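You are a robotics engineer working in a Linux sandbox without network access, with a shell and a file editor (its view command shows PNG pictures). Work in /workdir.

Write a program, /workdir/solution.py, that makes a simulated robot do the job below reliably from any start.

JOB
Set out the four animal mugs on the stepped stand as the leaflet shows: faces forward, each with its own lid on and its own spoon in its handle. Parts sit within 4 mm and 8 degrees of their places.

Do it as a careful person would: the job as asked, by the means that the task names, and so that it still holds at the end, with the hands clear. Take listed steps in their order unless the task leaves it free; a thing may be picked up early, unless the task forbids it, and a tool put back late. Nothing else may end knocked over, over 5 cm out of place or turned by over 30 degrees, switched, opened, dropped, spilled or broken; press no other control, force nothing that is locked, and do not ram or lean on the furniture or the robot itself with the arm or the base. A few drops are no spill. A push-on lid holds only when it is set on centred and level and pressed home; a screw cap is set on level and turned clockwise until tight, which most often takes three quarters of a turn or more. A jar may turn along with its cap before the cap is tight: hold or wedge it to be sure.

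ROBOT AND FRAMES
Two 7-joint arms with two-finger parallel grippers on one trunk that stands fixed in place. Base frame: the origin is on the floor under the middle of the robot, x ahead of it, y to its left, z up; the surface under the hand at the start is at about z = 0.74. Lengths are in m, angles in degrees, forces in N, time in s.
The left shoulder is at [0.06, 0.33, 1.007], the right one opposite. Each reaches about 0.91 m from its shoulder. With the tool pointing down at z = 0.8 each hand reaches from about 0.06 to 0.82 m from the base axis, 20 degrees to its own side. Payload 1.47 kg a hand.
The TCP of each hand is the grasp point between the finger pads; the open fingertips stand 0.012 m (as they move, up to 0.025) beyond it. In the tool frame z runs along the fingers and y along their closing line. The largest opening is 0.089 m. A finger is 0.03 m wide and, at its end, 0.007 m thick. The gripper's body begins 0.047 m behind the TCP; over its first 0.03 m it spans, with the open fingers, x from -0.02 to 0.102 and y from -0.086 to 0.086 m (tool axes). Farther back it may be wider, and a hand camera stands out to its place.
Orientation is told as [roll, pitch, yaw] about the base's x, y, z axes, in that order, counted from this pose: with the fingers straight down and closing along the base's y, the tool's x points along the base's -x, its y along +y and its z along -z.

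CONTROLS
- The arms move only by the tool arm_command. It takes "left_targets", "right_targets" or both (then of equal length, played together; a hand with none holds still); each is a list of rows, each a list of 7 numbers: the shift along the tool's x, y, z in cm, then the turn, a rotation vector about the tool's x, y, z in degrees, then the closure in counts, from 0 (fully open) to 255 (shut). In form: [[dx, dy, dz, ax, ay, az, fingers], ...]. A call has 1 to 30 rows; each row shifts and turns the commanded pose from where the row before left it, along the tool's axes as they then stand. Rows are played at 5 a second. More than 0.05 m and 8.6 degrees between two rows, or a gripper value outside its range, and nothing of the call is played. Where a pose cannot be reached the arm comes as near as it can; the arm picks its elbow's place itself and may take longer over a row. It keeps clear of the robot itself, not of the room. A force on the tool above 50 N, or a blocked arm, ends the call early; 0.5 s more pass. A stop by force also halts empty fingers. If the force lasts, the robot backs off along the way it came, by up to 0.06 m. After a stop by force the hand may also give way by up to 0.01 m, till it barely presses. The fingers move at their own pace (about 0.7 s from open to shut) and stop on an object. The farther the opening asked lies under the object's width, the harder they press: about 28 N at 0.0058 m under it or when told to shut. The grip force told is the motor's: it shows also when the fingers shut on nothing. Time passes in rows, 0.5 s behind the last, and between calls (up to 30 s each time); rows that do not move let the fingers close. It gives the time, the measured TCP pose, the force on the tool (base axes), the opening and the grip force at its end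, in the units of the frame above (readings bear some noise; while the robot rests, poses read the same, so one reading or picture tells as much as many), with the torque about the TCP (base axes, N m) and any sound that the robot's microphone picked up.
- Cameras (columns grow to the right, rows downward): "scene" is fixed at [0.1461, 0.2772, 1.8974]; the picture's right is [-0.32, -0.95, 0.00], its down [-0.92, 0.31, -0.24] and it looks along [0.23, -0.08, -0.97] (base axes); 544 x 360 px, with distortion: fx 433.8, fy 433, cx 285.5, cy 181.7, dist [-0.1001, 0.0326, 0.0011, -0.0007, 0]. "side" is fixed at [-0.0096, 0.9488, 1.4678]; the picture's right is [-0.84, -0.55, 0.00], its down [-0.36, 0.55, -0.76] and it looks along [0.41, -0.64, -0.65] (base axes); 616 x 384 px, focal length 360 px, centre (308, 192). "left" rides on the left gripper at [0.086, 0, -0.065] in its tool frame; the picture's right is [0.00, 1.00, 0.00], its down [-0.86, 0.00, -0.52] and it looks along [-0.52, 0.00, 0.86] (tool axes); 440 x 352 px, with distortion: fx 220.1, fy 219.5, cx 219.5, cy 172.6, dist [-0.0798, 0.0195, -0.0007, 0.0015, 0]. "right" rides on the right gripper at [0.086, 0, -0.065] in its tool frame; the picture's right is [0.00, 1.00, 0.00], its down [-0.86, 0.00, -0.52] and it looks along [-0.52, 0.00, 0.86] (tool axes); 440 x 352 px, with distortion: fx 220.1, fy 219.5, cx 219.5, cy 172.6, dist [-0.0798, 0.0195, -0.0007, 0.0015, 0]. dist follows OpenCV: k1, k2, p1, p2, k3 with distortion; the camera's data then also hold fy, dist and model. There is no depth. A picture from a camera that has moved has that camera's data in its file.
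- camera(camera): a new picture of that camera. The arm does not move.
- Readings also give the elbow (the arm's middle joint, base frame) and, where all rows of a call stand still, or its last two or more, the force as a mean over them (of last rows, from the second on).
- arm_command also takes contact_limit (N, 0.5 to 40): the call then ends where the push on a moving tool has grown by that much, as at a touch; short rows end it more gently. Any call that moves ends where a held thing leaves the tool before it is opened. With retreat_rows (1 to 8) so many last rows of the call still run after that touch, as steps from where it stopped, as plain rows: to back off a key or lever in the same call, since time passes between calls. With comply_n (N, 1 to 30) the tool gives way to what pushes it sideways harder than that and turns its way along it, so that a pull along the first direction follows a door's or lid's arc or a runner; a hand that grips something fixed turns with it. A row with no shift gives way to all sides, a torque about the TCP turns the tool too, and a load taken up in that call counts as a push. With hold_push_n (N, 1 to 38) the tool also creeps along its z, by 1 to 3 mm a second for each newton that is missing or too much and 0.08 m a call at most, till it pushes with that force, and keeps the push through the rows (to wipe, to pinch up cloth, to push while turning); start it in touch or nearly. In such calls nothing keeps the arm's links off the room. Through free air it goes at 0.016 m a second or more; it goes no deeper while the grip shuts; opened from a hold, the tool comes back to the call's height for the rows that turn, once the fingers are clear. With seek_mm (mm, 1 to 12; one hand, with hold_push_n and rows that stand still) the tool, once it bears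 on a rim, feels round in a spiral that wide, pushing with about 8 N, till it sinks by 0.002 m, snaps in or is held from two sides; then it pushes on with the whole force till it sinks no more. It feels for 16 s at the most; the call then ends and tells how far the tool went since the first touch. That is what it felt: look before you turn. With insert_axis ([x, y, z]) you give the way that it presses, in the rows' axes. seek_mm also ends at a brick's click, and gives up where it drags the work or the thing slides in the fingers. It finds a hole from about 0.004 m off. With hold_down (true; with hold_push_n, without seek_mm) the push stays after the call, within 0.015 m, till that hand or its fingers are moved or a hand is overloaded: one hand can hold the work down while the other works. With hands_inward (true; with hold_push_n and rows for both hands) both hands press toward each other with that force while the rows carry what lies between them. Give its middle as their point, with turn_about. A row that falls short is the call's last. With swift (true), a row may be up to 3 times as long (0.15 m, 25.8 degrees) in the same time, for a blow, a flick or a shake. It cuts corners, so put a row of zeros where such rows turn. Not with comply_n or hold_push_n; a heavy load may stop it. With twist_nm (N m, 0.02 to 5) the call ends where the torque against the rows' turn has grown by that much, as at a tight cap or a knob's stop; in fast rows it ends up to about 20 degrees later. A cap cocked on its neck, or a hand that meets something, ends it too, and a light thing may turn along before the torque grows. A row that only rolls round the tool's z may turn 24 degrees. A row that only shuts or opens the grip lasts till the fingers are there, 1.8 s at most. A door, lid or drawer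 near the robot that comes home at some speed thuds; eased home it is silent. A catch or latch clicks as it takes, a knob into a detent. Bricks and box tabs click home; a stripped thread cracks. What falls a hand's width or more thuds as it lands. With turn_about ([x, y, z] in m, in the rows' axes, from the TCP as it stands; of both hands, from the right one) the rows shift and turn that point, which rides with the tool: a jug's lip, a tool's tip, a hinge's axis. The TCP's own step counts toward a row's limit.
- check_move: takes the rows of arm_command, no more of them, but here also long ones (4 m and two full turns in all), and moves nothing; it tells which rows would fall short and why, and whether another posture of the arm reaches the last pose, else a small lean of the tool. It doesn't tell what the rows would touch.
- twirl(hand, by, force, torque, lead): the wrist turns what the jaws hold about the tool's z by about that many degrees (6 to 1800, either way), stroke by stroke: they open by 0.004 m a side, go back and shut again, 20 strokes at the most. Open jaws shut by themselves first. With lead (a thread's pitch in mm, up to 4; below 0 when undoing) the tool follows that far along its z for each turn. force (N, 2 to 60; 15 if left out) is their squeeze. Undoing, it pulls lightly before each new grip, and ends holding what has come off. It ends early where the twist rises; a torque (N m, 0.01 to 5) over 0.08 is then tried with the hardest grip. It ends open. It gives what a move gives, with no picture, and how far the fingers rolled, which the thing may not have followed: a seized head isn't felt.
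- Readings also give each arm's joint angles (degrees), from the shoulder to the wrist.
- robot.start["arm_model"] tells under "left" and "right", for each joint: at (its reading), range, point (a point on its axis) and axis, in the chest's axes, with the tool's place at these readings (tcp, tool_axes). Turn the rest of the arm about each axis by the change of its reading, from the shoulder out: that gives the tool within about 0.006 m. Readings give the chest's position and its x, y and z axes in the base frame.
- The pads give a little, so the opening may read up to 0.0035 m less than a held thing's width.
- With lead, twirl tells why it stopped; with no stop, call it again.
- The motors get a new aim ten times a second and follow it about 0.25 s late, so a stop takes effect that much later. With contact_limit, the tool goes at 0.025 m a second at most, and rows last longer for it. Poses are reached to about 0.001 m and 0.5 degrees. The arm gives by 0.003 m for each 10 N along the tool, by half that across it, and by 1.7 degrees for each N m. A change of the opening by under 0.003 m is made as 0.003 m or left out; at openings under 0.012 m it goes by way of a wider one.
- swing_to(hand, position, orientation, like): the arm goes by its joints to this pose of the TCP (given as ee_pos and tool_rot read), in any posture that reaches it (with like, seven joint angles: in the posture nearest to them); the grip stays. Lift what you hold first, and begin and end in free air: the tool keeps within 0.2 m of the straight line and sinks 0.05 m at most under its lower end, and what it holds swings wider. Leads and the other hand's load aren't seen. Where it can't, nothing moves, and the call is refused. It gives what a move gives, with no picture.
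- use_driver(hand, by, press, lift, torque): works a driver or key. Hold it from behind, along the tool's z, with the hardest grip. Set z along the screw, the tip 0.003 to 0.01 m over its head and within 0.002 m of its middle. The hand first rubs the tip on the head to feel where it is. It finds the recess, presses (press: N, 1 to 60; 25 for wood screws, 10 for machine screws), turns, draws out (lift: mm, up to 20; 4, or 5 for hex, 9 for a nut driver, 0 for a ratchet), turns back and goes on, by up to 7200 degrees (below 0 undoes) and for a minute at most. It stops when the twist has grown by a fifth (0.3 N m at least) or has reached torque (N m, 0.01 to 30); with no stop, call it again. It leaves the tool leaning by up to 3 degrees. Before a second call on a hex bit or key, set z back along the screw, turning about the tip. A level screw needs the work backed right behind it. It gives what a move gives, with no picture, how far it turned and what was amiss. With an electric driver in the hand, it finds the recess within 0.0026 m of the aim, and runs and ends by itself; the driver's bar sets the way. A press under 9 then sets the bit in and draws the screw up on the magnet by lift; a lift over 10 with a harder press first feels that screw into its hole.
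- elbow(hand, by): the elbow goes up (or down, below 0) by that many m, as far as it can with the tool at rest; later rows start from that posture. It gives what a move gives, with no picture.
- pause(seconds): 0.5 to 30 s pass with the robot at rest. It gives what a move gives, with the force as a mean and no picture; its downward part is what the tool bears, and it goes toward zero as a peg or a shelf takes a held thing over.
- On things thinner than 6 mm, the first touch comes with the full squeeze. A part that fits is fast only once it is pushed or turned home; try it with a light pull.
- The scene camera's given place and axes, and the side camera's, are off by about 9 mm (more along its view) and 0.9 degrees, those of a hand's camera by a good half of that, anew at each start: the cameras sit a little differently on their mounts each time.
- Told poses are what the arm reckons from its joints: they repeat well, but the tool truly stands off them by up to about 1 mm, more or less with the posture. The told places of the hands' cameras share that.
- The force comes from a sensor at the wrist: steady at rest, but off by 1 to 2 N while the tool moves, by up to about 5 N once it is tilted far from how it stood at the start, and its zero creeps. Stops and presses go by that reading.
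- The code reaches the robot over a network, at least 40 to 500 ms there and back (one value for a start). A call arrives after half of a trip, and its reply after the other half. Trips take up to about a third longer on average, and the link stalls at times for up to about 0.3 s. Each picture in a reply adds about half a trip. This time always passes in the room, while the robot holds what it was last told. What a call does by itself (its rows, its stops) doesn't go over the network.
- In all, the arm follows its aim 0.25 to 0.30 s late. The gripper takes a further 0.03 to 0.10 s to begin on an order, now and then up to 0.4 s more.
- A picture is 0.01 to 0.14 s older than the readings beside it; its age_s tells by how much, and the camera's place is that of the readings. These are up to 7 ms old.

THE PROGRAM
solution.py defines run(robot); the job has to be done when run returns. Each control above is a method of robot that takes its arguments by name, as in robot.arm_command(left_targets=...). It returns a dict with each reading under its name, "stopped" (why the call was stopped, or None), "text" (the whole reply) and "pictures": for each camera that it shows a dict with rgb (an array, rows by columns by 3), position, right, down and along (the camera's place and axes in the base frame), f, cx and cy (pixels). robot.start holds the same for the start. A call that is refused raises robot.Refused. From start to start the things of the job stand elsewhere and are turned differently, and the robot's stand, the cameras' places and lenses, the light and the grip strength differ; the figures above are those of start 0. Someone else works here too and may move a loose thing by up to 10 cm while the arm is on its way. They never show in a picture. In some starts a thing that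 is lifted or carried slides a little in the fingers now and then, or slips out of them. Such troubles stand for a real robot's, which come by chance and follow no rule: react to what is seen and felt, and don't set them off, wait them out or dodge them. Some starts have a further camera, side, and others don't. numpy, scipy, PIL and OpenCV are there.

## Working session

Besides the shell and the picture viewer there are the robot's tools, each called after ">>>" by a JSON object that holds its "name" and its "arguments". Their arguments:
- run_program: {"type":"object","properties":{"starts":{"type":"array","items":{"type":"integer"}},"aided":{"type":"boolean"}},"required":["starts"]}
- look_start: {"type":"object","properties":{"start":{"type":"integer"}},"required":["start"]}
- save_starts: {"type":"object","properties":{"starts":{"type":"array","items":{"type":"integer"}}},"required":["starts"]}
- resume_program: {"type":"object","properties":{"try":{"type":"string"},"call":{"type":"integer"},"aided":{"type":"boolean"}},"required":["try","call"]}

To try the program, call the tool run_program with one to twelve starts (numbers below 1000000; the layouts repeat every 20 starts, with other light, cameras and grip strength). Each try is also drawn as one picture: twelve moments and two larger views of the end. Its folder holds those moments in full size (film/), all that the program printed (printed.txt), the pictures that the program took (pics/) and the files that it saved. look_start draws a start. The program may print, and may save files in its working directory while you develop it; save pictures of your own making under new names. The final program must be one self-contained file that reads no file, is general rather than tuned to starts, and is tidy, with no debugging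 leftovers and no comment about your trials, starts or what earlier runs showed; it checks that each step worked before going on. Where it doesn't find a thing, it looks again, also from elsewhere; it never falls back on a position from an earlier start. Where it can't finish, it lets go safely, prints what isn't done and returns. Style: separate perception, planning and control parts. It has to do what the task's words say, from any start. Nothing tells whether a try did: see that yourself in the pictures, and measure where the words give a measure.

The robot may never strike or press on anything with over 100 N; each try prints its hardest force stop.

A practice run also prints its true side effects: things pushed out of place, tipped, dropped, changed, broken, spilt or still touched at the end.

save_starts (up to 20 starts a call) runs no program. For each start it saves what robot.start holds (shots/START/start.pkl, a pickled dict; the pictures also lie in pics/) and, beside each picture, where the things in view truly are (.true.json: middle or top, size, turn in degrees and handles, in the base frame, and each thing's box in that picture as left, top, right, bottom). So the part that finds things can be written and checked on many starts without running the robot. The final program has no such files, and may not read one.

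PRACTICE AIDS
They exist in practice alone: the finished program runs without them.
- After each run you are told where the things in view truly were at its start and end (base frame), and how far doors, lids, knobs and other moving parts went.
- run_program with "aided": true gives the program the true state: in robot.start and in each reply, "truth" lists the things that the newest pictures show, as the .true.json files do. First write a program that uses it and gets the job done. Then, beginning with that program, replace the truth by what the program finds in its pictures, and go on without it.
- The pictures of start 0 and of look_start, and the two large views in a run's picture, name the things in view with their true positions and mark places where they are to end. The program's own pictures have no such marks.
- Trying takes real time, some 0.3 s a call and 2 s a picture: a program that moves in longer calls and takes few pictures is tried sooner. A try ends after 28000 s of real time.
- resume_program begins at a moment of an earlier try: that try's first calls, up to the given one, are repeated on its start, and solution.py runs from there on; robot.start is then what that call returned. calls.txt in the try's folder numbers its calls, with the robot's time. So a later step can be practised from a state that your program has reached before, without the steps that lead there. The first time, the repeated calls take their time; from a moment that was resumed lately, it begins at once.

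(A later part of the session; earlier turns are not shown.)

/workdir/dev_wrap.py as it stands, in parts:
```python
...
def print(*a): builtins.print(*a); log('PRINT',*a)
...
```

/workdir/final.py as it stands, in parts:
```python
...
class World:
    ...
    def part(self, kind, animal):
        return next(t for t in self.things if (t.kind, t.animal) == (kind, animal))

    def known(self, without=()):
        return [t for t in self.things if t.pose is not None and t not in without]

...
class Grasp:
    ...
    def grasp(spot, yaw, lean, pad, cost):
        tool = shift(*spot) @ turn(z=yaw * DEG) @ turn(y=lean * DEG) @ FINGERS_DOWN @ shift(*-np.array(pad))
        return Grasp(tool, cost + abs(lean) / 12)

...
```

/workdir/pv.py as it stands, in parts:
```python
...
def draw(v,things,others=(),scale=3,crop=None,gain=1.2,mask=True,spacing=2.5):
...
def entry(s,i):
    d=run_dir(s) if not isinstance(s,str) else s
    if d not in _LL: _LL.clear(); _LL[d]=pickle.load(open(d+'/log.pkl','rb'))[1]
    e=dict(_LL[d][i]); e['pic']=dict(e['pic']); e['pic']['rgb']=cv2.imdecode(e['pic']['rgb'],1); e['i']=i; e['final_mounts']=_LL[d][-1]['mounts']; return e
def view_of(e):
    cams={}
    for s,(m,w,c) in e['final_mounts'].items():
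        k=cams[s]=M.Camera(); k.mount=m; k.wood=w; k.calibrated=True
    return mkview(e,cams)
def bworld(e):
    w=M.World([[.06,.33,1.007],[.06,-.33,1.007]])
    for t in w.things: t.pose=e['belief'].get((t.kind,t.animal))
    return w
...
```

```bash
cd /workdir && sed -n '/^bunny mug left/,/n215/p' runs/027_start344/dev.txt | sed 's/  */ /g' | cut -c1-190 | head -50; sed -n 98,119p runs/027_start344/calls.txt | tr '\n' ';'; export OMP_NUM_THREADS=1; cat > t_x.py <<'E'
from pv import *
ims=[]
for i in (24,25,26):
    e=entry(344,i); v=view_of(e); w=bworld(e); mug=w.part('mug','bunny'); print(e['read']['left_grip_width'],e['read']['left_wrist_force'],e['truth']['bunny mug'])
    ims.append(draw(v,[mug],w.known(),scale=1,mask=False))
cv2.imwrite('v/x.png',np.hstack(ims))
E
python t_x.py
```

```text
bunny mug left grasp[ 0. 0. -160.] cost0.3 t 176.6
 n95 p23 measure bunny mug ok m0.68 d[ 0.5 -0.6 -0.6] err[-0.1 -0.5 0. 0.5]
 n98 p24 measure bunny mug ok m0.62 d[-0.1 -0.4 -0.1] err[-0.1 -0.9 0. 0.4]
 n105 p25 held bunny mug m0.07 d[-0. 0. 0. 0. -0. -0.] togoal[-0.1 -0.2 30.2 0.1 -0.2 0.1] err[ 4.6 2.2 27.2 1.6]
 n105 p25 measure stand ok m0.77 d[-0.4 -0.5 -0. ] err[ 0.2 0.7 0. -0.5]
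 n112 p26 held bunny mug m-0.01 d[-0. -0. 0. 0. 0. 0.] togoal[-160.7 -200.4 -31.3 -0. 0.2 -36.2] err[-12.6 -18. 36.7 22.3] TILT58
 STOP 115 bunny_mug:move/put_back stopped in row 2 (left hand): the force on the tool changed by as much as was asked; the commanded pose now lies on the row's line, as far along as the tool
 SETBACK move n119 p26: the bunny mug is not where it was
 n128 p28 measure bunny mug FAIL m0.06 d[ 0. 0. -0.] err[-81.4 32. 37. 48.4] TILT91
 n128 p28 choose bunny mug [0.72, 0.69, 0.62] none
 n128 p28 find_missing(2) still missing: ['bunny mug']
 n128 p28 choose bunny face-up mug [1.24, 1.05, 1.05] m0.34
 n128 p28 choose bunny face-down mug [1.2, 1.09, 1.05] m0.43
 n128 p28 FIND_AGAIN bunny mug OTHER WAY UP
 n135 p30 measure bunny face-down mug ok m0.49 d[-0.5 -0.9 0.5] dc[-1.7 0.1 3.2] dh[-7.5 -2.5 11.5] tilt91
bunny face-down mug left grasp[ 0. -34. -90.] cost4.0 t 246.9
 n138 p31 measure bunny face-down mug ok m0.55 d[0.2 0.1 0.1] dc[-1.6 0.1 3.2] dh[-7.3 -2.5 11.5] tilt91
 n141 p32 measure bunny face-down mug ok m0.59 d[-0.7 -0.6 -1.1] dc[-2.3 -0.2 3.2] dh[-8. -2. 11.5] tilt91
 n149 p33 held bunny face-down mug m0.52 d[ 2.1 0.8 -1. 2. -0.3 3.7] togoal dc[-0.8 2.7 -1.1] dh[ 0.7 12.6 -5.1] tilt2
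 n153 p34 held bunny face-down mug m0.52 d[-0.4 -0.7 0.9 -2. -0.9 -2.3] togoal dc[-0. 3.5 -0.4] dh[ 1.4 12.6 -2.4] tilt3
 n157 p35 measure bunny mug ok m0.70 d[ 0.6 2.4 -11.9] err[-0.5 0.3 0. 0.1]
 n161 p36 measure bunny mug ok m0.67 d[0.1 0. 0.1] err[-0.4 0.4 0. 0.2]
 n161 p36 placed bunny face-down mug
bunny mug left grasp[ 0. 0. 180.] cost0.5 t 284.7
 n164 p37 measure bunny mug ok m0.66 d[ 0.1 -0.5 0.1] err[-0.3 -0.2 0. 0.2]
 n167 p38 measure bunny mug ok m0.58 d[-0. 0.3 -0.1] err[-0.3 0.1 0. 0.1]
 n173 p39 held bunny mug m0.60 d[ 0.2 -0.6 0.2 0.2 0.1 0. ] togoal[ 0.5 -0.9 30.2 0.2 0.2 0. ] err[-0.1 0.2 0.2 -0.5]
 n173 p39 measure stand ok m0.74 d[-0.4 -0.1 0. ] err[-0.1 0.6 0. -0.5]
 n177 p40 held bunny mug m0.64 d[ 0.3 0.4 -0.1 -0. 0.1 0. ] togoal[-0. 0.3 0.6 0.1 -0.2 0. ] err[ 0. 0.3 0.6 -0.4]
 n181 p41 measure stand ok m0.70 d[ 0.2 -0.2 0. ] err[ 0.1 0.4 0. -0.5]
 n181 p41 measure bunny mug ok m0.57 d[-0.2 -0.2 -0.1] err[-0.1 0.1 0. -0.6]
 n181 p41 placed bunny mug togoal[-0.4 0.2 0. -0.1]
koala mug left grasp[ 0. 0. -140.] cost0.7 t 311.7
 n184 p42 measure koala mug ok m0.59 d[ 0. -1.7 -0.9] err[ 0.1 -0.4 -0. -0.4]
 n187 p43 measure koala mug ok m0.62 d[ 0. 0.1 -0.1] err[ 0.2 -0.3 0. -0.5]
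 n195 p44 held koala mug m0.50 d[ 0.5 -1. -2.7 1.3 0.8 -0.4] togoal[ 0.1 -0.8 27.2 1.2 0.8 -0.3] err[0.1 0.3 3.2 3.2]
 n195 p44 measure stand ok m0.71 d[1.1 0.4 0. ] err[ 1.2 0.9 0. -0.5]
 n199 p45 held koala mug m0.46 d[ 0.4 0.5 0.3 0.3 -0.1 0. ] togoal[ 0.7 1. 2.5 0.3 -0.1 -0.3] err[ 0.9 -0.5 3.5 3.2] TILT3
 n203 p46 held koala mug m0.47 d[ 0.2 -1. 0.3 -0.4 -0.4 0.5] togoal[ 0.3 -1.4 2.9 -0.6 -0.4 0.7] err[ 1.5 -0.8 3.9 4.2] TILT3
 n207 p47 measure stand ok m0.78 d[-0.2 -0.1 0. ] err[ 1. 0.8 0. -0.5]
 n207 p47 measure koala mug ok m0.52 d[-1.9 0.6 -4. ] err[0.4 0.8 0. 0.1]
 n210 p48 measure stand ok m0.79 d[-0.1 0.2 0. ] err[ 1. 1. 0. -0.5]
 n210 p48 measure koala mug ok m0.51 d[ 0. -0. 0.] err[0.5 0.7 0. 0.2]
 n210 p48 placed koala mug togoal[-1.4 -0.9 -0. -3.3]
koala mug left grasp[ 0. 0. 140.] cost1.2 t 353.0
 n213 p49 measure stand ok m0.76 d[-0.3 -0.2 0. ] err[ 0.6 0.8 0. -0.5]
 n213 p49 measure koala mug ok m0.51 d[-0.2 -0.2 -0.1] err[0.3 0.5 0. 0.1]
 n216 p50 measure stand ok m0.76 d[-0. -0.1 0. ] err[ 0.6 0.7 0. -0.5]
 n216 p50 measure koala mug ok m0.58 d[-0.4 0.3 -0.1] err[-0.1 0.8 0. 0. ]
 n221 p51 held koala mug m0.55 d[-0.1 -0.3 -0.5 0.4 0. 0.2] togoal[ 0.1 -0.3 29.7 0.3 0.1 0.2] err[-0.2 1.1 -0.3 -0.3]
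98 185.9 s camera;99 187.8 s arm_command;100 189.6 s arm_command;101 190.9 s arm_command;102 193.2 s swing_to;103 194.1 s arm_command;104 195.3 s pause;105 195.5 s camera;106 197.4 s arm_command;107 198.6 s pause;108 199.8 s pause;109 202.2 s swing_to;110 203.4 s arm_command;111 204.6 s pause;112 204.8 s camera;113 206.6 s arm_command;114 207.8 s pause;115 209.0 s arm_command;116 210.2 s pause;117 211.3 s arm_command;118 212.4 s arm_command;119 214.0 s arm_command;0.0887 [0.0, 0.2, -0.1] {'name': 'bunny mug', 'centre': [0.309, 0.503, 0.776], 'size': [0.11, 0.073, 0.072], 'yaw': -129.0, 'tilt': 0, 'foot_top_z': [0.74, 0.812], 'handles': [[0.28, 0.467, 0.782]]}
0.0732 [0.1, 0.1, -2.1] {'name': 'bunny mug', 'centre': [0.51, 0.334, 0.841], 'size': [0.11, 0.073, 0.072], 'yaw': -94.0, 'tilt': 0, 'foot_top_z': [0.805, 0.877], 'handles': [[0.507, 0.288, 0.847]]}
0.0725 [0.4, 0.0, -2.0] {'name': 'bunny mug', 'centre': [0.302, 0.486, 0.808], 'size': [0.11, 0.073, 0.072], 'yaw': -151.0, 'tilt': 58, 'foot_top_z': [0.734, 0.883], 'handles': [[0.277, 0.476, 0.847]]}
```

View /workdir/v/x.png

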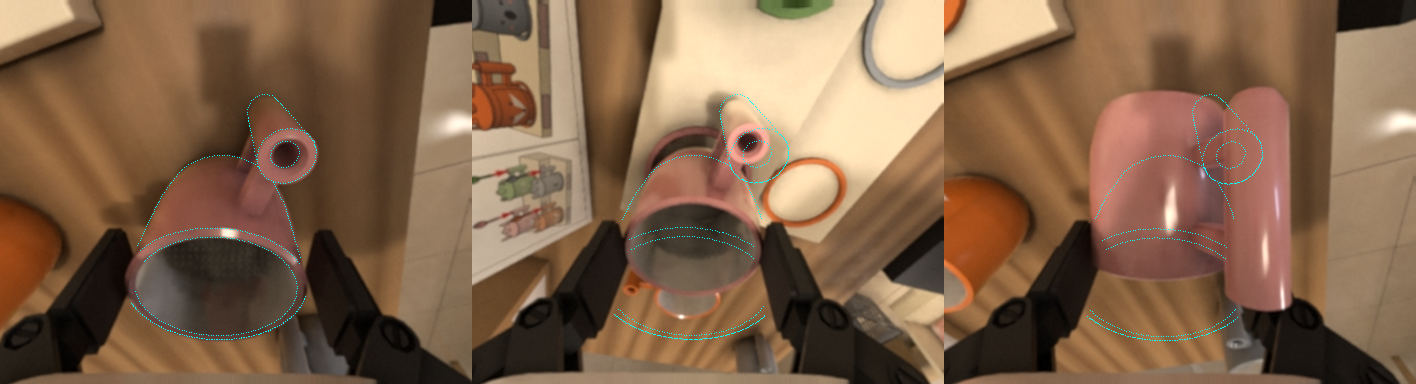

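```bash
cd /workdir && grep "fox mug\|fox spoon" runs/027_start343/dev.txt | tail -22 | sed 's/  */ /g' | cut -c1-150; echo; grep "frog mug\|frog spoon" runs/027_start344/dev.txt | tail -20 | sed 's/  */ /g' | cut -c1-150; cat > t_x.py <<'E'
import re,glob,numpy as np
for kind in ('mug','lid','spoon'):
    out=[]
    for d in sorted(glob.glob('runs/019*')+glob.glob('runs/02[2347]*')):
        first=False
        for l in open(d+'/dev.txt'):
            if ' grasp[' in l: first=True
            m=re.search(r'held \w+ '+kind+r' m([-\d.]+) d\[([^\]]*)\].*err\[([^\]]*)\]',l)
            if m and first:
                first=False; dd=np.array(m.group(2).split(),float); e=np.array(m.group(3).split(),float)
                s=dd[:3]-e[:3]
                if np.linalg.norm(s)>3.5: out.append((round(-s[2]),round(np.hypot(s[0],s[1]))))
    print(kind,sorted((int(a),int(b)) for a,b in out))
E
python t_x.py
```

```text
 n143 p34 measure fox mug ok m0.65 d[-0.3 -0.4 -1. ] err[ 1.7 0.2 -0. 0.3]
 n146 p35 measure fox mug ok m0.62 d[-0.3 0.1 0. ] err[1.4 0.3 0. 0.3]
 n153 p36 held fox mug m0.67 d[-1.3 -0.1 0.4 0.3 0.2 -0.1] togoal[-1.3 0. 30.9 0.4 0.3 -0. ] err[-1.4 0.5 1. 0. ]
 n157 p37 held fox mug m0.70 d[-0.5 0. 0.2 0.2 0.3 -0. ] togoal[-0.3 0.4 0.9 0.4 0.2 -0. ] err[-0.7 0.6 0.9 0. ]
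 n161 p38 measure fox mug ok m0.62 d[ 0.2 0.5 -0.2] err[-0.5 1.1 0. -0.1]
 n161 p38 placed fox mug togoal[ 0.1 0.4 0. -0.2]
 n283 p64 measure fox mug ok m0.68 d[0.8 0.2 0. ] err[ 0.6 1.5 0. -0.1]
 n389 p88 shows fox spoon ok m0.60 g0.74 err[ 0.1 -2. -0. -0.5]
fox spoon right grasp[0. 0. 0.] cost0.5 t 633.2
 n403 p91 held fox spoon m0.48 d[ 0. 0.1 0.9 -0. -0. 0. ] togoal[ 0.2 -0.8 78.7 -0.2 -0.1 -0.2] err[0. 1.4 0.7 0.7]
 n403 p91 base fox mug d[-0.9 0.2 -0. ] err[-0.4 1.4 0. -0.1]
 n407 p92 held fox spoon m0.35 d[ 0. 0.1 0. -0. -0. -0. ] togoal[-0.2 1.2 43.9 0.1 0.2 0.1] err[0.1 1.3 1. 0. ]
 n410 p93 held fox spoon m0.48 d[ 0. -0.2 0.2 -0.1 -0. -0. ] togoal[ 0.9 0.1 79.7 -0. 0.2 0.1] err[0.2 1.3 1.7 0. ]
 n410 p93 base fox mug d[-0. -0.4 -0. ] err[-0.5 0.9 0. -0.1]
 n414 p94 held fox spoon m0.11 d[ 0. 0. 0. 0. 0. -0.] togoal[ 2.9 -0.5 0.9 -0.3 -0.1 -0.4] err[-0.2 0.6 0.9 0.5]
 n422 p96 shows fox mug ok m0.35 g0.47 err[-2.5 -1.1 0. 2.9]
 n422 p96 shows fox spoon ok m0.47 g0.46 err[-3. 2.7 0. 0.9]
 n422 p96 nudge fox mug d[ 2.1 0.1 -1.6] misfit0.57 err[-0.3 -0.9 0. 1.3]
 n422 p96 placed fox spoon togoal[ 0. -0. -0. -0.]
 n429 p98 shows fox mug ok m0.43 g0.26 err[-0.3 -0.9 0. 1.3] review
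 n429 p98 shows fox spoon ok m0.27 g0.42 err[-0.9 1.1 0. -0.7] review
TRUE frog mug [1.5 0. 0. 0. ] | bunny mug [-1.5 0. 0. 0. ] | koala mug [ 0.5 0.3 0. -1. ] | fox mug [ 1.5 1.9 0. -3. ] | frog lid [-0.5 1. 0. -1. ] | 

 n88 p21 held frog mug m0.65 d[ 0.1 0.5 -0.2 0.1 0. 0. ] togoal[ 0.5 -0. 0.4 0.4 -0. -0.3] err[0.1 1.1 0.4 0.2]
 n92 p22 measure frog mug ok m0.60 d[ 0.2 0. -0.1] err[0.3 0.1 0. 0.2]
 n92 p22 placed frog mug togoal[ 0.7 -0.4 -0. -0.3]
 n277 p64 measure frog mug ok m0.50 d[0.6 0.6 0. ] err[0.3 0.1 0. 0.2]
 n394 p88 shows frog spoon ok m0.52 g0.93 err[ 1.2 0.4 -0. -0.3]
frog spoon left grasp[ 0. -6. 0.] cost1.1 t 624.9
 n409 p91 held frog spoon m0.35 d[ 0. 0.3 1.3 0.1 -0. 0. ] togoal[ 0. 0.2 79.3 0. -0.1 0.1] err[0.2 1.2 1.3 0.2]
 n409 p91 base frog mug d[ 0.8 0.4 -0. ] err[0.7 0.7 0. 0.2]
 n413 p92 held frog spoon m0.13 d[-0. 0.1 -0. 0.1 0. -0. ] togoal[ 0.6 0.3 0.8 0.2 -0.1 0.1] err[0.6 1.6 0.8 0.2]
 n422 p94 shows frog mug ok m0.30 g0.81 err[-0.4 1.3 0. 1.2]
 n422 p94 shows frog spoon ok m0.31 g0.85 err[0. 2.4 0. 0.2]
 n422 p94 nudge frog mug d[-0.4 -0.3 -2. ] misfit0.88 err[-0.7 1. 0. -0.9]
 n422 p94 placed frog spoon togoal[ 0. -0. 0. 0.]
 n521 p117 shows frog mug ok m0.29 g0.82 err[-0.6 0.4 0. -0.9] review
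 n521 p117 shows frog spoon FAIL m0.08 g0.58 err[-0.2 -0.8 0. -1.9] review
 n521 p117 shows frog spoon ok m0.40 g0.85 err[-0.2 -0.8 0. -1.9] review
 n670 p148 shows frog mug ok m0.26 g0.82 err[-0.6 0.2 0. -0.9] review
 n670 p148 shows frog spoon FAIL m0.09 g0.58 err[-0.2 -1. 0. -1.9] review
 n670 p148 shows frog spoon ok m0.41 g0.86 err[-0.2 -1. 0. -1.9] review
TRUE frog mug [ 2.5 -0.6 0. -2. ] | bunny mug [ 1.3 0.7 0. -1. ] | koala mug [ 0.5 -1. 0. -1. ] | fox mug [ 0.4 0.6 0. -1. ] | frog lid [-0.6 0.7 0. -
mug [(3, 1), (3, 2), (4, 0), (4, 1), (4, 1), (4, 2), (5, 0), (5, 0), (5, 1), (5, 1), (6, 0), (6, 0), (6, 1), (6, 1), (6, 1), (6, 1), (6, 1), (6, 1), (6, 2), (7, 0), (7, 1), (8, 1), (8, 1), (8, 1), (9, 0), (9, 1), (10, 1), (11, 1), (11, 1), (13, 2), (14, 2), (27, 5)]
lid [(4, 0), (4, 1), (6, 0), (6, 1), (6, 2)]
spoon [(-3, 3)]
```

```bash
cd /workdir; wc -l src/*.py; cat src/d_control.py
```

```text
   310 src/a_geometry.py
   755 src/b_perception.py
   354 src/c_planning.py
   116 src/d_control.py
   458 src/e_job.py
  1993 total


# =============================================================================
# Control
# =============================================================================

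class Hand:
    """One arm and its gripper. Rows continue from the commanded pose, so that is tracked."""

    def __init__(self, robot, side):
        self.robot, self.side = robot, side
        self.reply = robot.start
        self.aim = self.pose
        self.counts = 0
        self.parked = False

    def reading(self, name):
        return self.reply[f"{self.side}_{name}"]

    @property
    def pose(self):
        pose = shift(*self.reading("ee_pos"))
        pose[:3, :3] = Rotation.from_euler("xyz", self.reading("tool_rot"), degrees=True).as_matrix()
        return pose @ FINGERS_DOWN

    @property
    def joints(self):
        return np.radians(self.reading("joint angles"))

    @property
    def width(self):
        return self.reading("grip_width")

    @property
    def force(self):
        return np.array(self.reply.get(f"{self.side}_mean force", self.reading("wrist_force")))

    def call(self, control, **arguments):
        try:
            self.reply = getattr(self.robot, control)(**arguments)
        except self.robot.Refused as refusal:
            raise Refusal(f"the {self.side} arm refused {control}: {refusal}") from None
        return self.reply["stopped"]

    def settle(self):
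        self.call("pause", seconds=0.5)

    def rows_to(self, goal, stride):
        distance, angle = apart(self.aim, goal)
        count = int(max(distance / stride, angle / (8 * DEG))) + 1
        poses = blend(self.aim, goal, np.linspace(0, 1, count + 1))
        steps = inverse(poses[:-1]) @ poses[1:]
        return np.c_[100 * steps[:, :3, 3], np.degrees(rotvec_of(steps)), np.full(count, self.counts)].tolist()

    def slide(self, goal, stride=0.03, touch=None, rest=True):
        """Moves straight to a pose. With `touch` (N) it ends at a contact; tells whether it met one."""
        rows = self.rows_to(goal, stride) + [[0, 0, 0, 0, 0, 0, self.counts]] * (2 if rest else 0)
        limit = {"contact_limit": touch} if touch else {}
        self.parked = False
        for first in range(0, len(rows), 30):
            stopped = self.call("arm_command", **{f"{self.side}_targets": rows[first:first + 30]}, **limit)
            if stopped:
                self.settle()
                self.aim = self.on_line(goal)
                if touch and "force" in stopped:
                    return True
                raise Setback(f"the {self.side} hand was stopped: {stopped}")
        self.arrive(goal)
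        return False

    def on_line(self, goal):
        """Where the commanded pose lies after a stop: on its line, as far along as the tool got."""
        way = (goal - self.aim)[:3, 3]
        share = np.clip((self.pose - self.aim)[:3, 3] @ way / max(way @ way, 1e-9), 0, 1)
        aim = blend(self.aim, goal, [share])[0]
        distance, angle = apart(aim, self.pose)
        return aim if distance < 0.002 and angle < 1.5 * DEG else self.pose

    def arrive(self, goal):
        self.aim = goal
        distance, angle = apart(goal, self.pose)
        if distance > 0.008 or angle > 4 * DEG:
            self.settle()
            distance, angle = apart(goal, self.pose)
            if distance > 0.005 or angle > 3 * DEG:
                self.aim = self.pose
                raise Setback(f"the {self.side} hand fell short of its pose")

    def swing(self, goal, joints):
        orientation = Rotation.from_matrix((goal @ FINGERS_DOWN)[:3, :3]).as_euler("xyz", degrees=True)
        self.parked = False
        stopped = self.call("swing_to", hand=self.side, position=goal[:3, 3].tolist(),
                            orientation=orientation.tolist(), like=np.degrees(joints).tolist())
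        if stopped:
            self.settle()
            self.aim = self.pose
            raise Setback(f"the {self.side} hand was stopped: {stopped}")
        self.arrive(goal)

    def follow(self, corners):
        """Goes along a planned route and comes to rest."""
        for pose, joints in corners:
            if joints is None:
                self.slide(pose, stride=0.04, rest=False)
            else:
                self.swing(pose, joints)
        self.settle()

    def set_opening(self, opening):
        counts = int(round(255 * (1 - opening / WIDE_OPEN)))
        if counts != self.counts:
            self.counts = counts
            self.call("arm_command", **{f"{self.side}_targets": [[0, 0, 0, 0, 0, 0, counts]]})

    def picture(self):
        return self.robot.camera(camera=self.side)["pictures"][self.side]
```

```bash
cd /workdir; cat src/e_job.py
```

```text
# =============================================================================
# The job
# =============================================================================

class Rig:
    """The two hands with their cameras; one works while the other waits aside."""

    def __init__(self, robot):
        self.hands = {side: Hand(robot, side) for side in ("left", "right")}
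        chest = np.array(robot.start["chest position"])
        arms = {side: Arm(robot.start["arm_model"][side], chest) for side in self.hands}
        self.world = World([arm.shoulder for arm in arms.values()])
        self.planner, self.perception = Planner(self.world, arms), Perception(self.world)
        self.glare = dict.fromkeys(self.hands, 0.0)

    def handicaps(self):
        """What speaks against each hand: that it is parked, or that its pictures are washed out."""
        return {side: hand.parked + 6 * ramp(self.glare[side], 0.1, 0.3) for side, hand in self.hands.items()}

    def fly(self, hand, goal, load=None):
        points = hand_points(hand.width)
        if load:
            points = np.vstack([points, carry(inverse(hand.pose) @ load.pose, solid_points(load.kind))])
        try:
            hand.follow(self.planner.route(hand.side, hand.aim, hand.joints, goal, points, [load]))
        except Refusal:
            hand.follow(self.planner.route(hand.side, hand.aim, hand.joints, goal, points, [load], 20 * DEG))

    def park(self, hand):
        if not hand.parked:
            self.fly(hand, PARKING[hand.side])
            hand.parked = True

    def rise(self):
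        """Lifts the working hand above all that may have come near it."""
        for hand in self.hands.values():
            if not hand.parked:
                with contextlib.suppress(Setback):
                    hand.slide(self.planner.above(hand.side, hand.aim, 0, TABLE + 0.2 - hand.aim[2, 3]))

    def visit(self, hand, goal, opening=WIDE_OPEN):
        """Takes an empty hand to a pose, where it looks. The fingers are as narrow as may be on the way."""
        for other in self.hands.values():
            if other is not hand:
                self.park(other)
        if opening < hand.width:
            hand.set_opening(opening)
        self.fly(hand, goal)
        hand.set_opening(opening)
        return self.look(hand)

    def look(self, hand):
        view = View(self.perception.cameras[hand.side], hand.picture(), hand.pose, hand.width)
        self.glare[hand.side] += 0.3 * (1 - view.legible.sum() / view.free.sum() - self.glare[hand.side])
        return view

    def look_at(self, sight, side=None):
        """A list with one view that is like the wished one, or with none if there is no such view."""
        handicaps = {side: 0} if side else self.handicaps()
        for side, pose in self.planner.viewpoints(sight, handicaps)[:24:6]:
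            with contextlib.suppress(Setback):
                return [self.visit(self.hands[side], pose)]
        return []


class Scout:
    """Chooses where to look, until what is needed has been seen."""

    def __init__(self, rig):
        self.rig, self.world, self.perception = rig, rig.world, rig.perception
        self.faced = set()  # the lids whose front is known
        self.checked = set()  # pairs of a part and a neighbour that has been searched for on its account

    def overlook(self):
        views = []
        for side, poses in OVERVIEWS.items():
            for pose in poses:
                with contextlib.suppress(Setback):
                    views.append(self.rig.visit(self.rig.hands[side], pose))
        if not views:
            raise Setback("no hand can look over the table")
        return views

    def comb(self, views):
        """Looks at the table patch by patch, from other sides, for as long as something is missing."""
        for yaw, x in ((45, 0.35), (200, 0.6), (-60, 0.5)):
            if not self.world.missing():
                return
            for y in (-0.25, 0.05, 0.35, 0.65):
                views += self.rig.look_at(Sight(np.array([x, y, TABLE]), yaw * DEG, 70 * DEG, 0.46))
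            self.perception.find_missing(views)

    def survey(self):
        """Finds all things and calibrates the cameras on them."""
        views = self.overlook()
        self.perception.find_missing(views)
        if self.world.stand.pose is None or self.world.leaflet.pose is None:
            self.comb(views)
        if self.world.stand.pose is None:
            raise Setback("the stand is nowhere to be seen")
        spots = np.array([part.pose[:3, 3] for part in self.world.known() if part.kind in ("lid", "stand")])
        for side, target in (("left", self.world.stand.pose[:3, 3] + 0.04 * UP), ("right", spots.mean(0))):
            for yaw in (90, 180, 270, 0):
                views += self.rig.look_at(Sight(target, yaw * DEG, 60 * DEG, 0.36), side)
        self.perception.calibrate(views)
        self.perception.find_missing(views)
        self.comb(views)

    def find_again(self, thing, spot):
        """Searches for a thing that may have left its place: around a spot at first, then everywhere."""
        def update(near):
            if thing.pose is not None and not self.perception.recognise(views, thing):
                self.forget(thing)
            self.perception.find_missing(views, near)
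            if thing.sort == "mug" or near is None:
                self.perception.find_fallen_mugs(views, near)
            if thing.sort == "spoon" or near is None:
                self.perception.find_fallen_spoons(views, near)

        self.rig.rise()
        views, lost_before = [], set(self.world.missing())
        for yaw in (0, 90, 180, 270):
            views += self.rig.look_at(Sight(np.append(spot, TABLE + 0.06), yaw * DEG, 62 * DEG, 0.32))
            if len(views) > 1:
                update(spot)
                if lost_before.issuperset(self.world.missing()):
                    return
        views += self.overlook()
        update(None)
        self.comb(views)
        update(None)

    def forget(self, thing):
        for rider in self.world.riders(thing):
            self.forget(rider)
        self.faced.discard(thing)
        thing.pose = None

    def look_at_face(self, part, height, distance, pitch=0.0, behind=False):
        """Looks at the front or the back of a part."""
        yaw = yaw_of(part.pose) + (270 if behind else 90) * DEG
        subject = part, self.world.support(part, part.pose)
        sight = Sight(part.pose[:3, 3] + height * UP, yaw, 48 * DEG, distance, pitch, 32 * DEG, subject)
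        views = self.rig.look_at(sight)
        for view in views:
            self.mind_neighbours(view, part)
        return views

    def mind_neighbours(self, view, part):
        """Checks in a view that the things around a part are where they were."""
        for thing in self.world.known([part]):
            if (thing.kind in ("mug", "lid", "block") and apart(thing.pose, part.pose)[0] < 0.25
                    and (part, thing) not in self.checked and self.perception.belies(view, thing)):
                self.checked.add((part, thing))
                raise Astray(thing)

    def study_lid(self, lid):
        """Tells a lid's front from its back by the marks on its ears."""
        marks = {False: [], True: []}
        for distance, behind in itertools.product((0.12, 0.17), marks):
            for view in self.look_at_face(lid, 0.02, distance, 20 * DEG, behind):
                if not self.perception.measure([view], lid):
                    raise Astray(lid)
                marks[behind] += mark_strengths(view, lid, self.world.known())
            front, back = (np.mean(strengths or UNSEEN_MARKS) for strengths in marks.values())
            if all(marks.values()) and abs(front - back) > 0.3:
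                break
        if not any(marks.values()):
            raise Setback(f"the ears of the {lid} are not in sight")
        if back > front:
            lid.pose = lid.pose @ turn(z=np.pi)
        self.faced.add(lid)

    def study_spoon(self, spoon):
        """Sees a spoon and its holder from the side that the hand's own view does not show; gives that view."""
        holder = self.world.support(spoon, spoon.pose)
        for behind in (False, True):
            views = self.look_at_face(spoon, 0.06, 0.22, behind=behind)
            if views and not self.perception.recognise(views, holder):
                raise Astray(holder)
            if self.perception.shows(views, spoon):
                return views
        raise Astray(spoon)

    def study(self, part):
        """Takes the views that a part needs before it is picked up."""
        if part.kind == "lid" and part not in self.faced:
            self.study_lid(part)
        elif part.kind == "spoon":
            self.study_spoon(part)
        elif part.kind in ("block", *FALLEN) and part.pose is not None:
            views = self.look_at_face(part, 0.01, 0.2) + self.look_at_face(part, 0.01, 0.2, behind=True)
            if not self.perception.measure(views, part):
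                raise Astray(part)

    def confirm(self, view, part):
        """Checks in a hand's view from above that a part is where it is believed to be, and measures it."""
        if part.kind != "spoon" and not self.perception.measure(
                [view], part, UNTURNED if part.kind == "lid" else STANDING):
            raise Astray(part)
        self.mind_neighbours(view, part)

    def verify(self, hand, part):
        """Measures a part that a hand has just set down; where it seems off, with a second view."""
        if part.kind in FALLEN and tilt_of(part.pose) > 45 * DEG:
            lying, part = part, self.world.part(part.sort, part.animal)
            part.pose, lying.pose = lying.pose @ FALLEN[lying.kind][1], None
        holder = self.world.support(part, part.pose)
        if part.kind == "spoon" and holder.kind == "mug":
            self.perception.measure_nudge([self.rig.look(hand)] + self.study_spoon(part), holder, part)
        elif part.kind in ("spoon", *FALLEN):
            self.study(part)
        else:
            views = [self.rig.look(hand)] if part.kind == "mug" else self.look_at_face(part, 0.02, 0.2, 10 * DEG)
            if not self.perception.measure(views, part) or self.world.misfit(part) > NEAT:
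                views += self.look_at_face(part, 0.03, 0.2, 10 * DEG, behind=part.kind == "lid")
                if not self.perception.measure(views, part):
                    raise Astray(part)

    def review(self):
        """Looks the display over from the front and the back; gives the parts that neither view shows."""
        stand = self.world.stand
        if stand.pose is None:
            raise Setback("the stand is nowhere to be seen")
        views = [view for yaw in (90, 270) for view in self.rig.look_at(
            Sight(stand.pose[:3, 3] + 0.09 * UP, yaw_of(stand.pose) + yaw * DEG, 55 * DEG, 0.3))]
        return [part for part in self.world.parts
                if part.pose is not None and not any(self.perception.shows([view], part) for view in views)]


class Handler:
    """Picks parts up and sets them down, checking each step."""
    PROBES = (0, 0.003, -0.003, 0.0055, -0.0055)  # along the line of sight, where a held spoon's tip is unsure

    def __init__(self, rig, scout):
        self.rig, self.scout = rig, scout
        self.world, self.planner, self.perception = rig.world, rig.planner, rig.perception
        self.grip = None  # the held part's pose in the tool frame
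        self.tries = collections.Counter()  # how often each hand has gone for each part

    def move(self, part, goals):
        """Brings a part to one of the goals, or to a spot on the way there."""
        handicaps = {side: handicap + self.tries[part, side] ** 2 / 2 for side, handicap in self.rig.handicaps().items()}
        transfer = self.planner.transfer(part, goals, handicaps)
        hand = self.rig.hands[transfer.side]
        self.tries[part, hand.side] += 1
        self.reach_for(hand, part, transfer.grasp.tool)
        origin = part.pose
        try:
            self.lift(hand, part)
            self.set_down(hand, part, transfer.goal)
        except Exception:
            self.put_back(hand, part, origin)
            raise
        self.let_go(hand, part)
        self.scout.verify(hand, part)

    def reach_for(self, hand, part, grasp):
        """Brings the open fingers around a part, with a look before and after the way down."""
        handling, draw = HANDLING[part.kind], self.planner.draw_of(part.kind, part.pose)
        stand_off = self.planner.above(hand.side, part.pose @ grasp, draw, handling.stand_off)
        self.scout.confirm(self.rig.visit(hand, stand_off, handling.opening), part)
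        hand.slide(shift(z=draw) @ part.pose @ grasp, rest=False)
        try:
            touched = hand.slide(part.pose @ grasp, touch=5)
            self.scout.confirm(self.rig.look(hand), part)
            distance, angle = apart(hand.aim, part.pose @ grasp)
            if touched or distance > 0.003 or angle > 6 * DEG:
                raise Setback(f"the fingers did not come around the {part}")
        except Setback:
            self.withdraw(hand, part)
            raise

    def holds(self, hand, part):
        return abs(hand.width - HANDLING[part.kind].width) < 0.0035

    def lift(self, hand, part):
        self.grip = inverse(hand.pose) @ part.pose
        hand.set_opening(0)
        if not self.holds(hand, part):
            raise Astray(part)
        hand.slide(shift(z=self.planner.draw_of(part.kind, part.pose)) @ hand.aim, stride=0.015)

    def watch(self, hand, part):
        """Checks that a part is still held, and measures how."""
        part.pose = hand.pose @ self.grip
        if not self.holds(hand, part):
            raise Astray(part)
        view = self.rig.look(hand)
        self.perception.measure_held(view, part, hand.pose)
        self.grip = inverse(hand.pose) @ part.pose
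        return view

    def set_down(self, hand, part, goal):
        """Carries a held part to a goal and lowers it until it is felt and seen to sit there."""
        handling, base = HANDLING[part.kind], self.world.support(part, goal)
        part.pose = hand.pose @ self.grip
        hover = self.planner.above(hand.side, goal @ inverse(self.grip), handling.insert, handling.hover)
        self.rig.fly(hand, hover, part)
        for probe in self.PROBES if part.sort == "spoon" else (0, 0, 0):
            view = self.watch(hand, part)
            if base is not None:
                goal = self.seat_on(view, part, base, goal)
            touched = self.lower(hand, part, shift(*(probe * np.cross(hand.aim[:3, 1], UP))) @ goal)
            if touched and part.kind == "mug" and level_error(goal, part.pose, TUBE_X) > 0.0012:
                touched = self.lower(hand, part, goal)  # its hold shows best where it touches down
            if touched and self.sits(part, goal):
                seen = part.kind in ("mug", "lid")  # these stay where they were last seen, the others settle
                part.pose = upright(*part.pose[:2, 3], goal[2, 3], yaw_of(part.pose)) if seen else goal
                return
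            hand.slide(shift(z=(goal - part.pose)[2, 3] + handling.insert) @ hand.aim, stride=0.015, rest=False)
            hand.slide(hover)
        raise Setback(f"the {part} does not go into its seat")

    def seat_on(self, view, part, base, goal):
        """A part's goal on a base, as the view from above it shows the base."""
        seat = inverse(base.pose) @ goal
        if (part.kind, base.kind) == ("spoon", "mug"):
            self.perception.measure_mouth(view, base)
        else:
            self.perception.measure([view], base, UNTURNED)
        if self.perception.belies(view, base):
            raise Astray(base)
        return base.pose @ seat

    def lower(self, hand, part, goal):
        """Lowers a held part straight onto a goal; tells whether it touched anything."""
        aim = goal @ inverse(part.pose) @ hand.aim
        hand.slide(shift(z=HANDLING[part.kind].insert) @ aim)
        touched = hand.slide(shift(z=-0.012) @ aim, stride=0.003, touch=2.5)
        self.watch(hand, part)
        return touched

    @staticmethod
    def sits(part, goal):
        height, twist = (part.pose - goal)[2, 3], yaw_of(inverse(goal) @ part.pose)
        if part.sort == "spoon":
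            return -0.006 < height < 0.018  # deep enough in its hole to slide home
        if part.kind in FALLEN:
            return abs(height) < 0.008
        return level_error(goal, part.pose) < 0.002 and abs(height) < 0.0035 and abs(twist) < 3 * DEG

    def put_back(self, hand, part, origin):
        """After a setback, returns the part to where it came from, or else lowers it onto what is below."""
        hand.settle()
        if self.holds(hand, part):
            try:
                self.set_down(hand, part, origin)
                self.let_go(hand, part)
                return
            except Setback:
                if self.holds(hand, part):
                    with contextlib.suppress(Setback):
                        hand.slide(shift(z=TABLE - hand.aim[2, 3]) @ hand.aim, stride=0.004, touch=2.5)
        part.pose = origin
        self.scout.faced.discard(part)
        self.let_go(hand, part)
        raise Astray(part, hand.pose)

    def let_go(self, hand, part):
        hand.set_opening(HANDLING[part.kind].opening)
        self.withdraw(hand, part)

    def withdraw(self, hand, part):
        handling = HANDLING[part.kind]
        hand.slide(shift(z=handling.draw) @ hand.aim, rest=False)
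        hand.slide(self.planner.above(hand.side, hand.aim, 0, handling.stand_off - handling.draw))


class Job:
    """Sets the parts out in the leaflet's order, and puts right what has gone wrong."""
    ATTEMPTS = 6
    PASSABLE = 0.9  # the share of the tolerance that will do where a part does not come out neater

    def __init__(self, robot):
        self.rig = Rig(robot)
        self.world, self.scout = self.rig.world, Scout(self.rig)
        self.handler = Handler(self.rig, self.scout)
        self.homes = {}  # from where each part was first taken
        self.troubles = {}  # what last went wrong with each part

    def in_place(self, part, share=1.0):
        """Whether a part has been seen in its place, within a share of the tolerance."""
        return self.world.misfit(part) < share and (part.kind != "lid" or part in self.scout.faced)

    def set_out(self, part, share):
        """Works on a part until it is in its place; the first attempts aim at a share of the tolerance."""
        for attempt in range(self.ATTEMPTS):
            base = self.world.base_of(part)
            ready = base.pose is not None if part.kind == "mug" else self.in_place(base)
            if not ready or part in self.world.missing() or self.in_place(
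                    part, share if attempt < 3 else self.PASSABLE):
                return
            try:
                if part.pose is None:
                    self.put_aside(self.world.stand_in(part))
                    continue
                for rider in self.world.riders(part)[::-1]:
                    self.put_aside(rider)
                self.scout.study(part)
                if not self.in_place(part, share):
                    self.homes.setdefault(part, part.pose)
                    self.handler.move(part, [self.world.goal_of(part)])
            except Astray as astray:
                self.scout.find_again(astray.thing, astray.spot)
            except Setback as setback:
                self.troubles[part] = setback

    def put_aside(self, part):
        """Returns a lid to where it came from, stands a spoon in the block, or a fallen mug on the table."""
        self.scout.study(part)
        if part.kind == "lid":
            goals = [self.homes[part]]
        elif part.kind == "spoon":
            goals = self.world.empty_sockets()
        elif part.kind == "lying spoon":
            self.scout.study(self.world.block)
            goals = [seat @ turn(z=yaw * DEG) @ inverse(SPOON_LAID)
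                     for seat in self.world.empty_sockets()[:2] for yaw in range(0, 360, 30)]
        else:
            goals = [pose @ inverse(FALLEN[part.kind][1])
                     for side in self.rig.hands for pose in self.rig.planner.resting_poses(part, [side])]
        if not goals:
            raise Setback(f"there is no place for the {part}")
        self.handler.move(part, goals)

    def run(self):
        self.scout.survey()
        for share in (NEAT, self.PASSABLE, self.PASSABLE):
            for part in self.world.parts:
                self.set_out(part, share)
            for part in self.scout.review():
                if part.pose is not None:
                    self.scout.find_again(part, part.pose[:2, 3])
            if all(self.in_place(part) for part in self.world.parts):
                return

    def finish(self):
        for hand in self.rig.hands.values():
            with contextlib.suppress(Setback):
                self.rig.park(hand)
        undone = [part for part in self.world.parts if not self.in_place(part)]
        for part in undone:
            reason = "not found" if part in self.world.missing() else self.troubles.get(part, "not set out")
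            print(f"Not in place: the {part} ({reason})")
        if not undone:
            print("All parts are in their places.")


def run(robot):
    job = Job(robot)
    try:
        job.run()
    except Exception as trouble:
        print(f"Cannot go on: {trouble}")
    job.finish()
```

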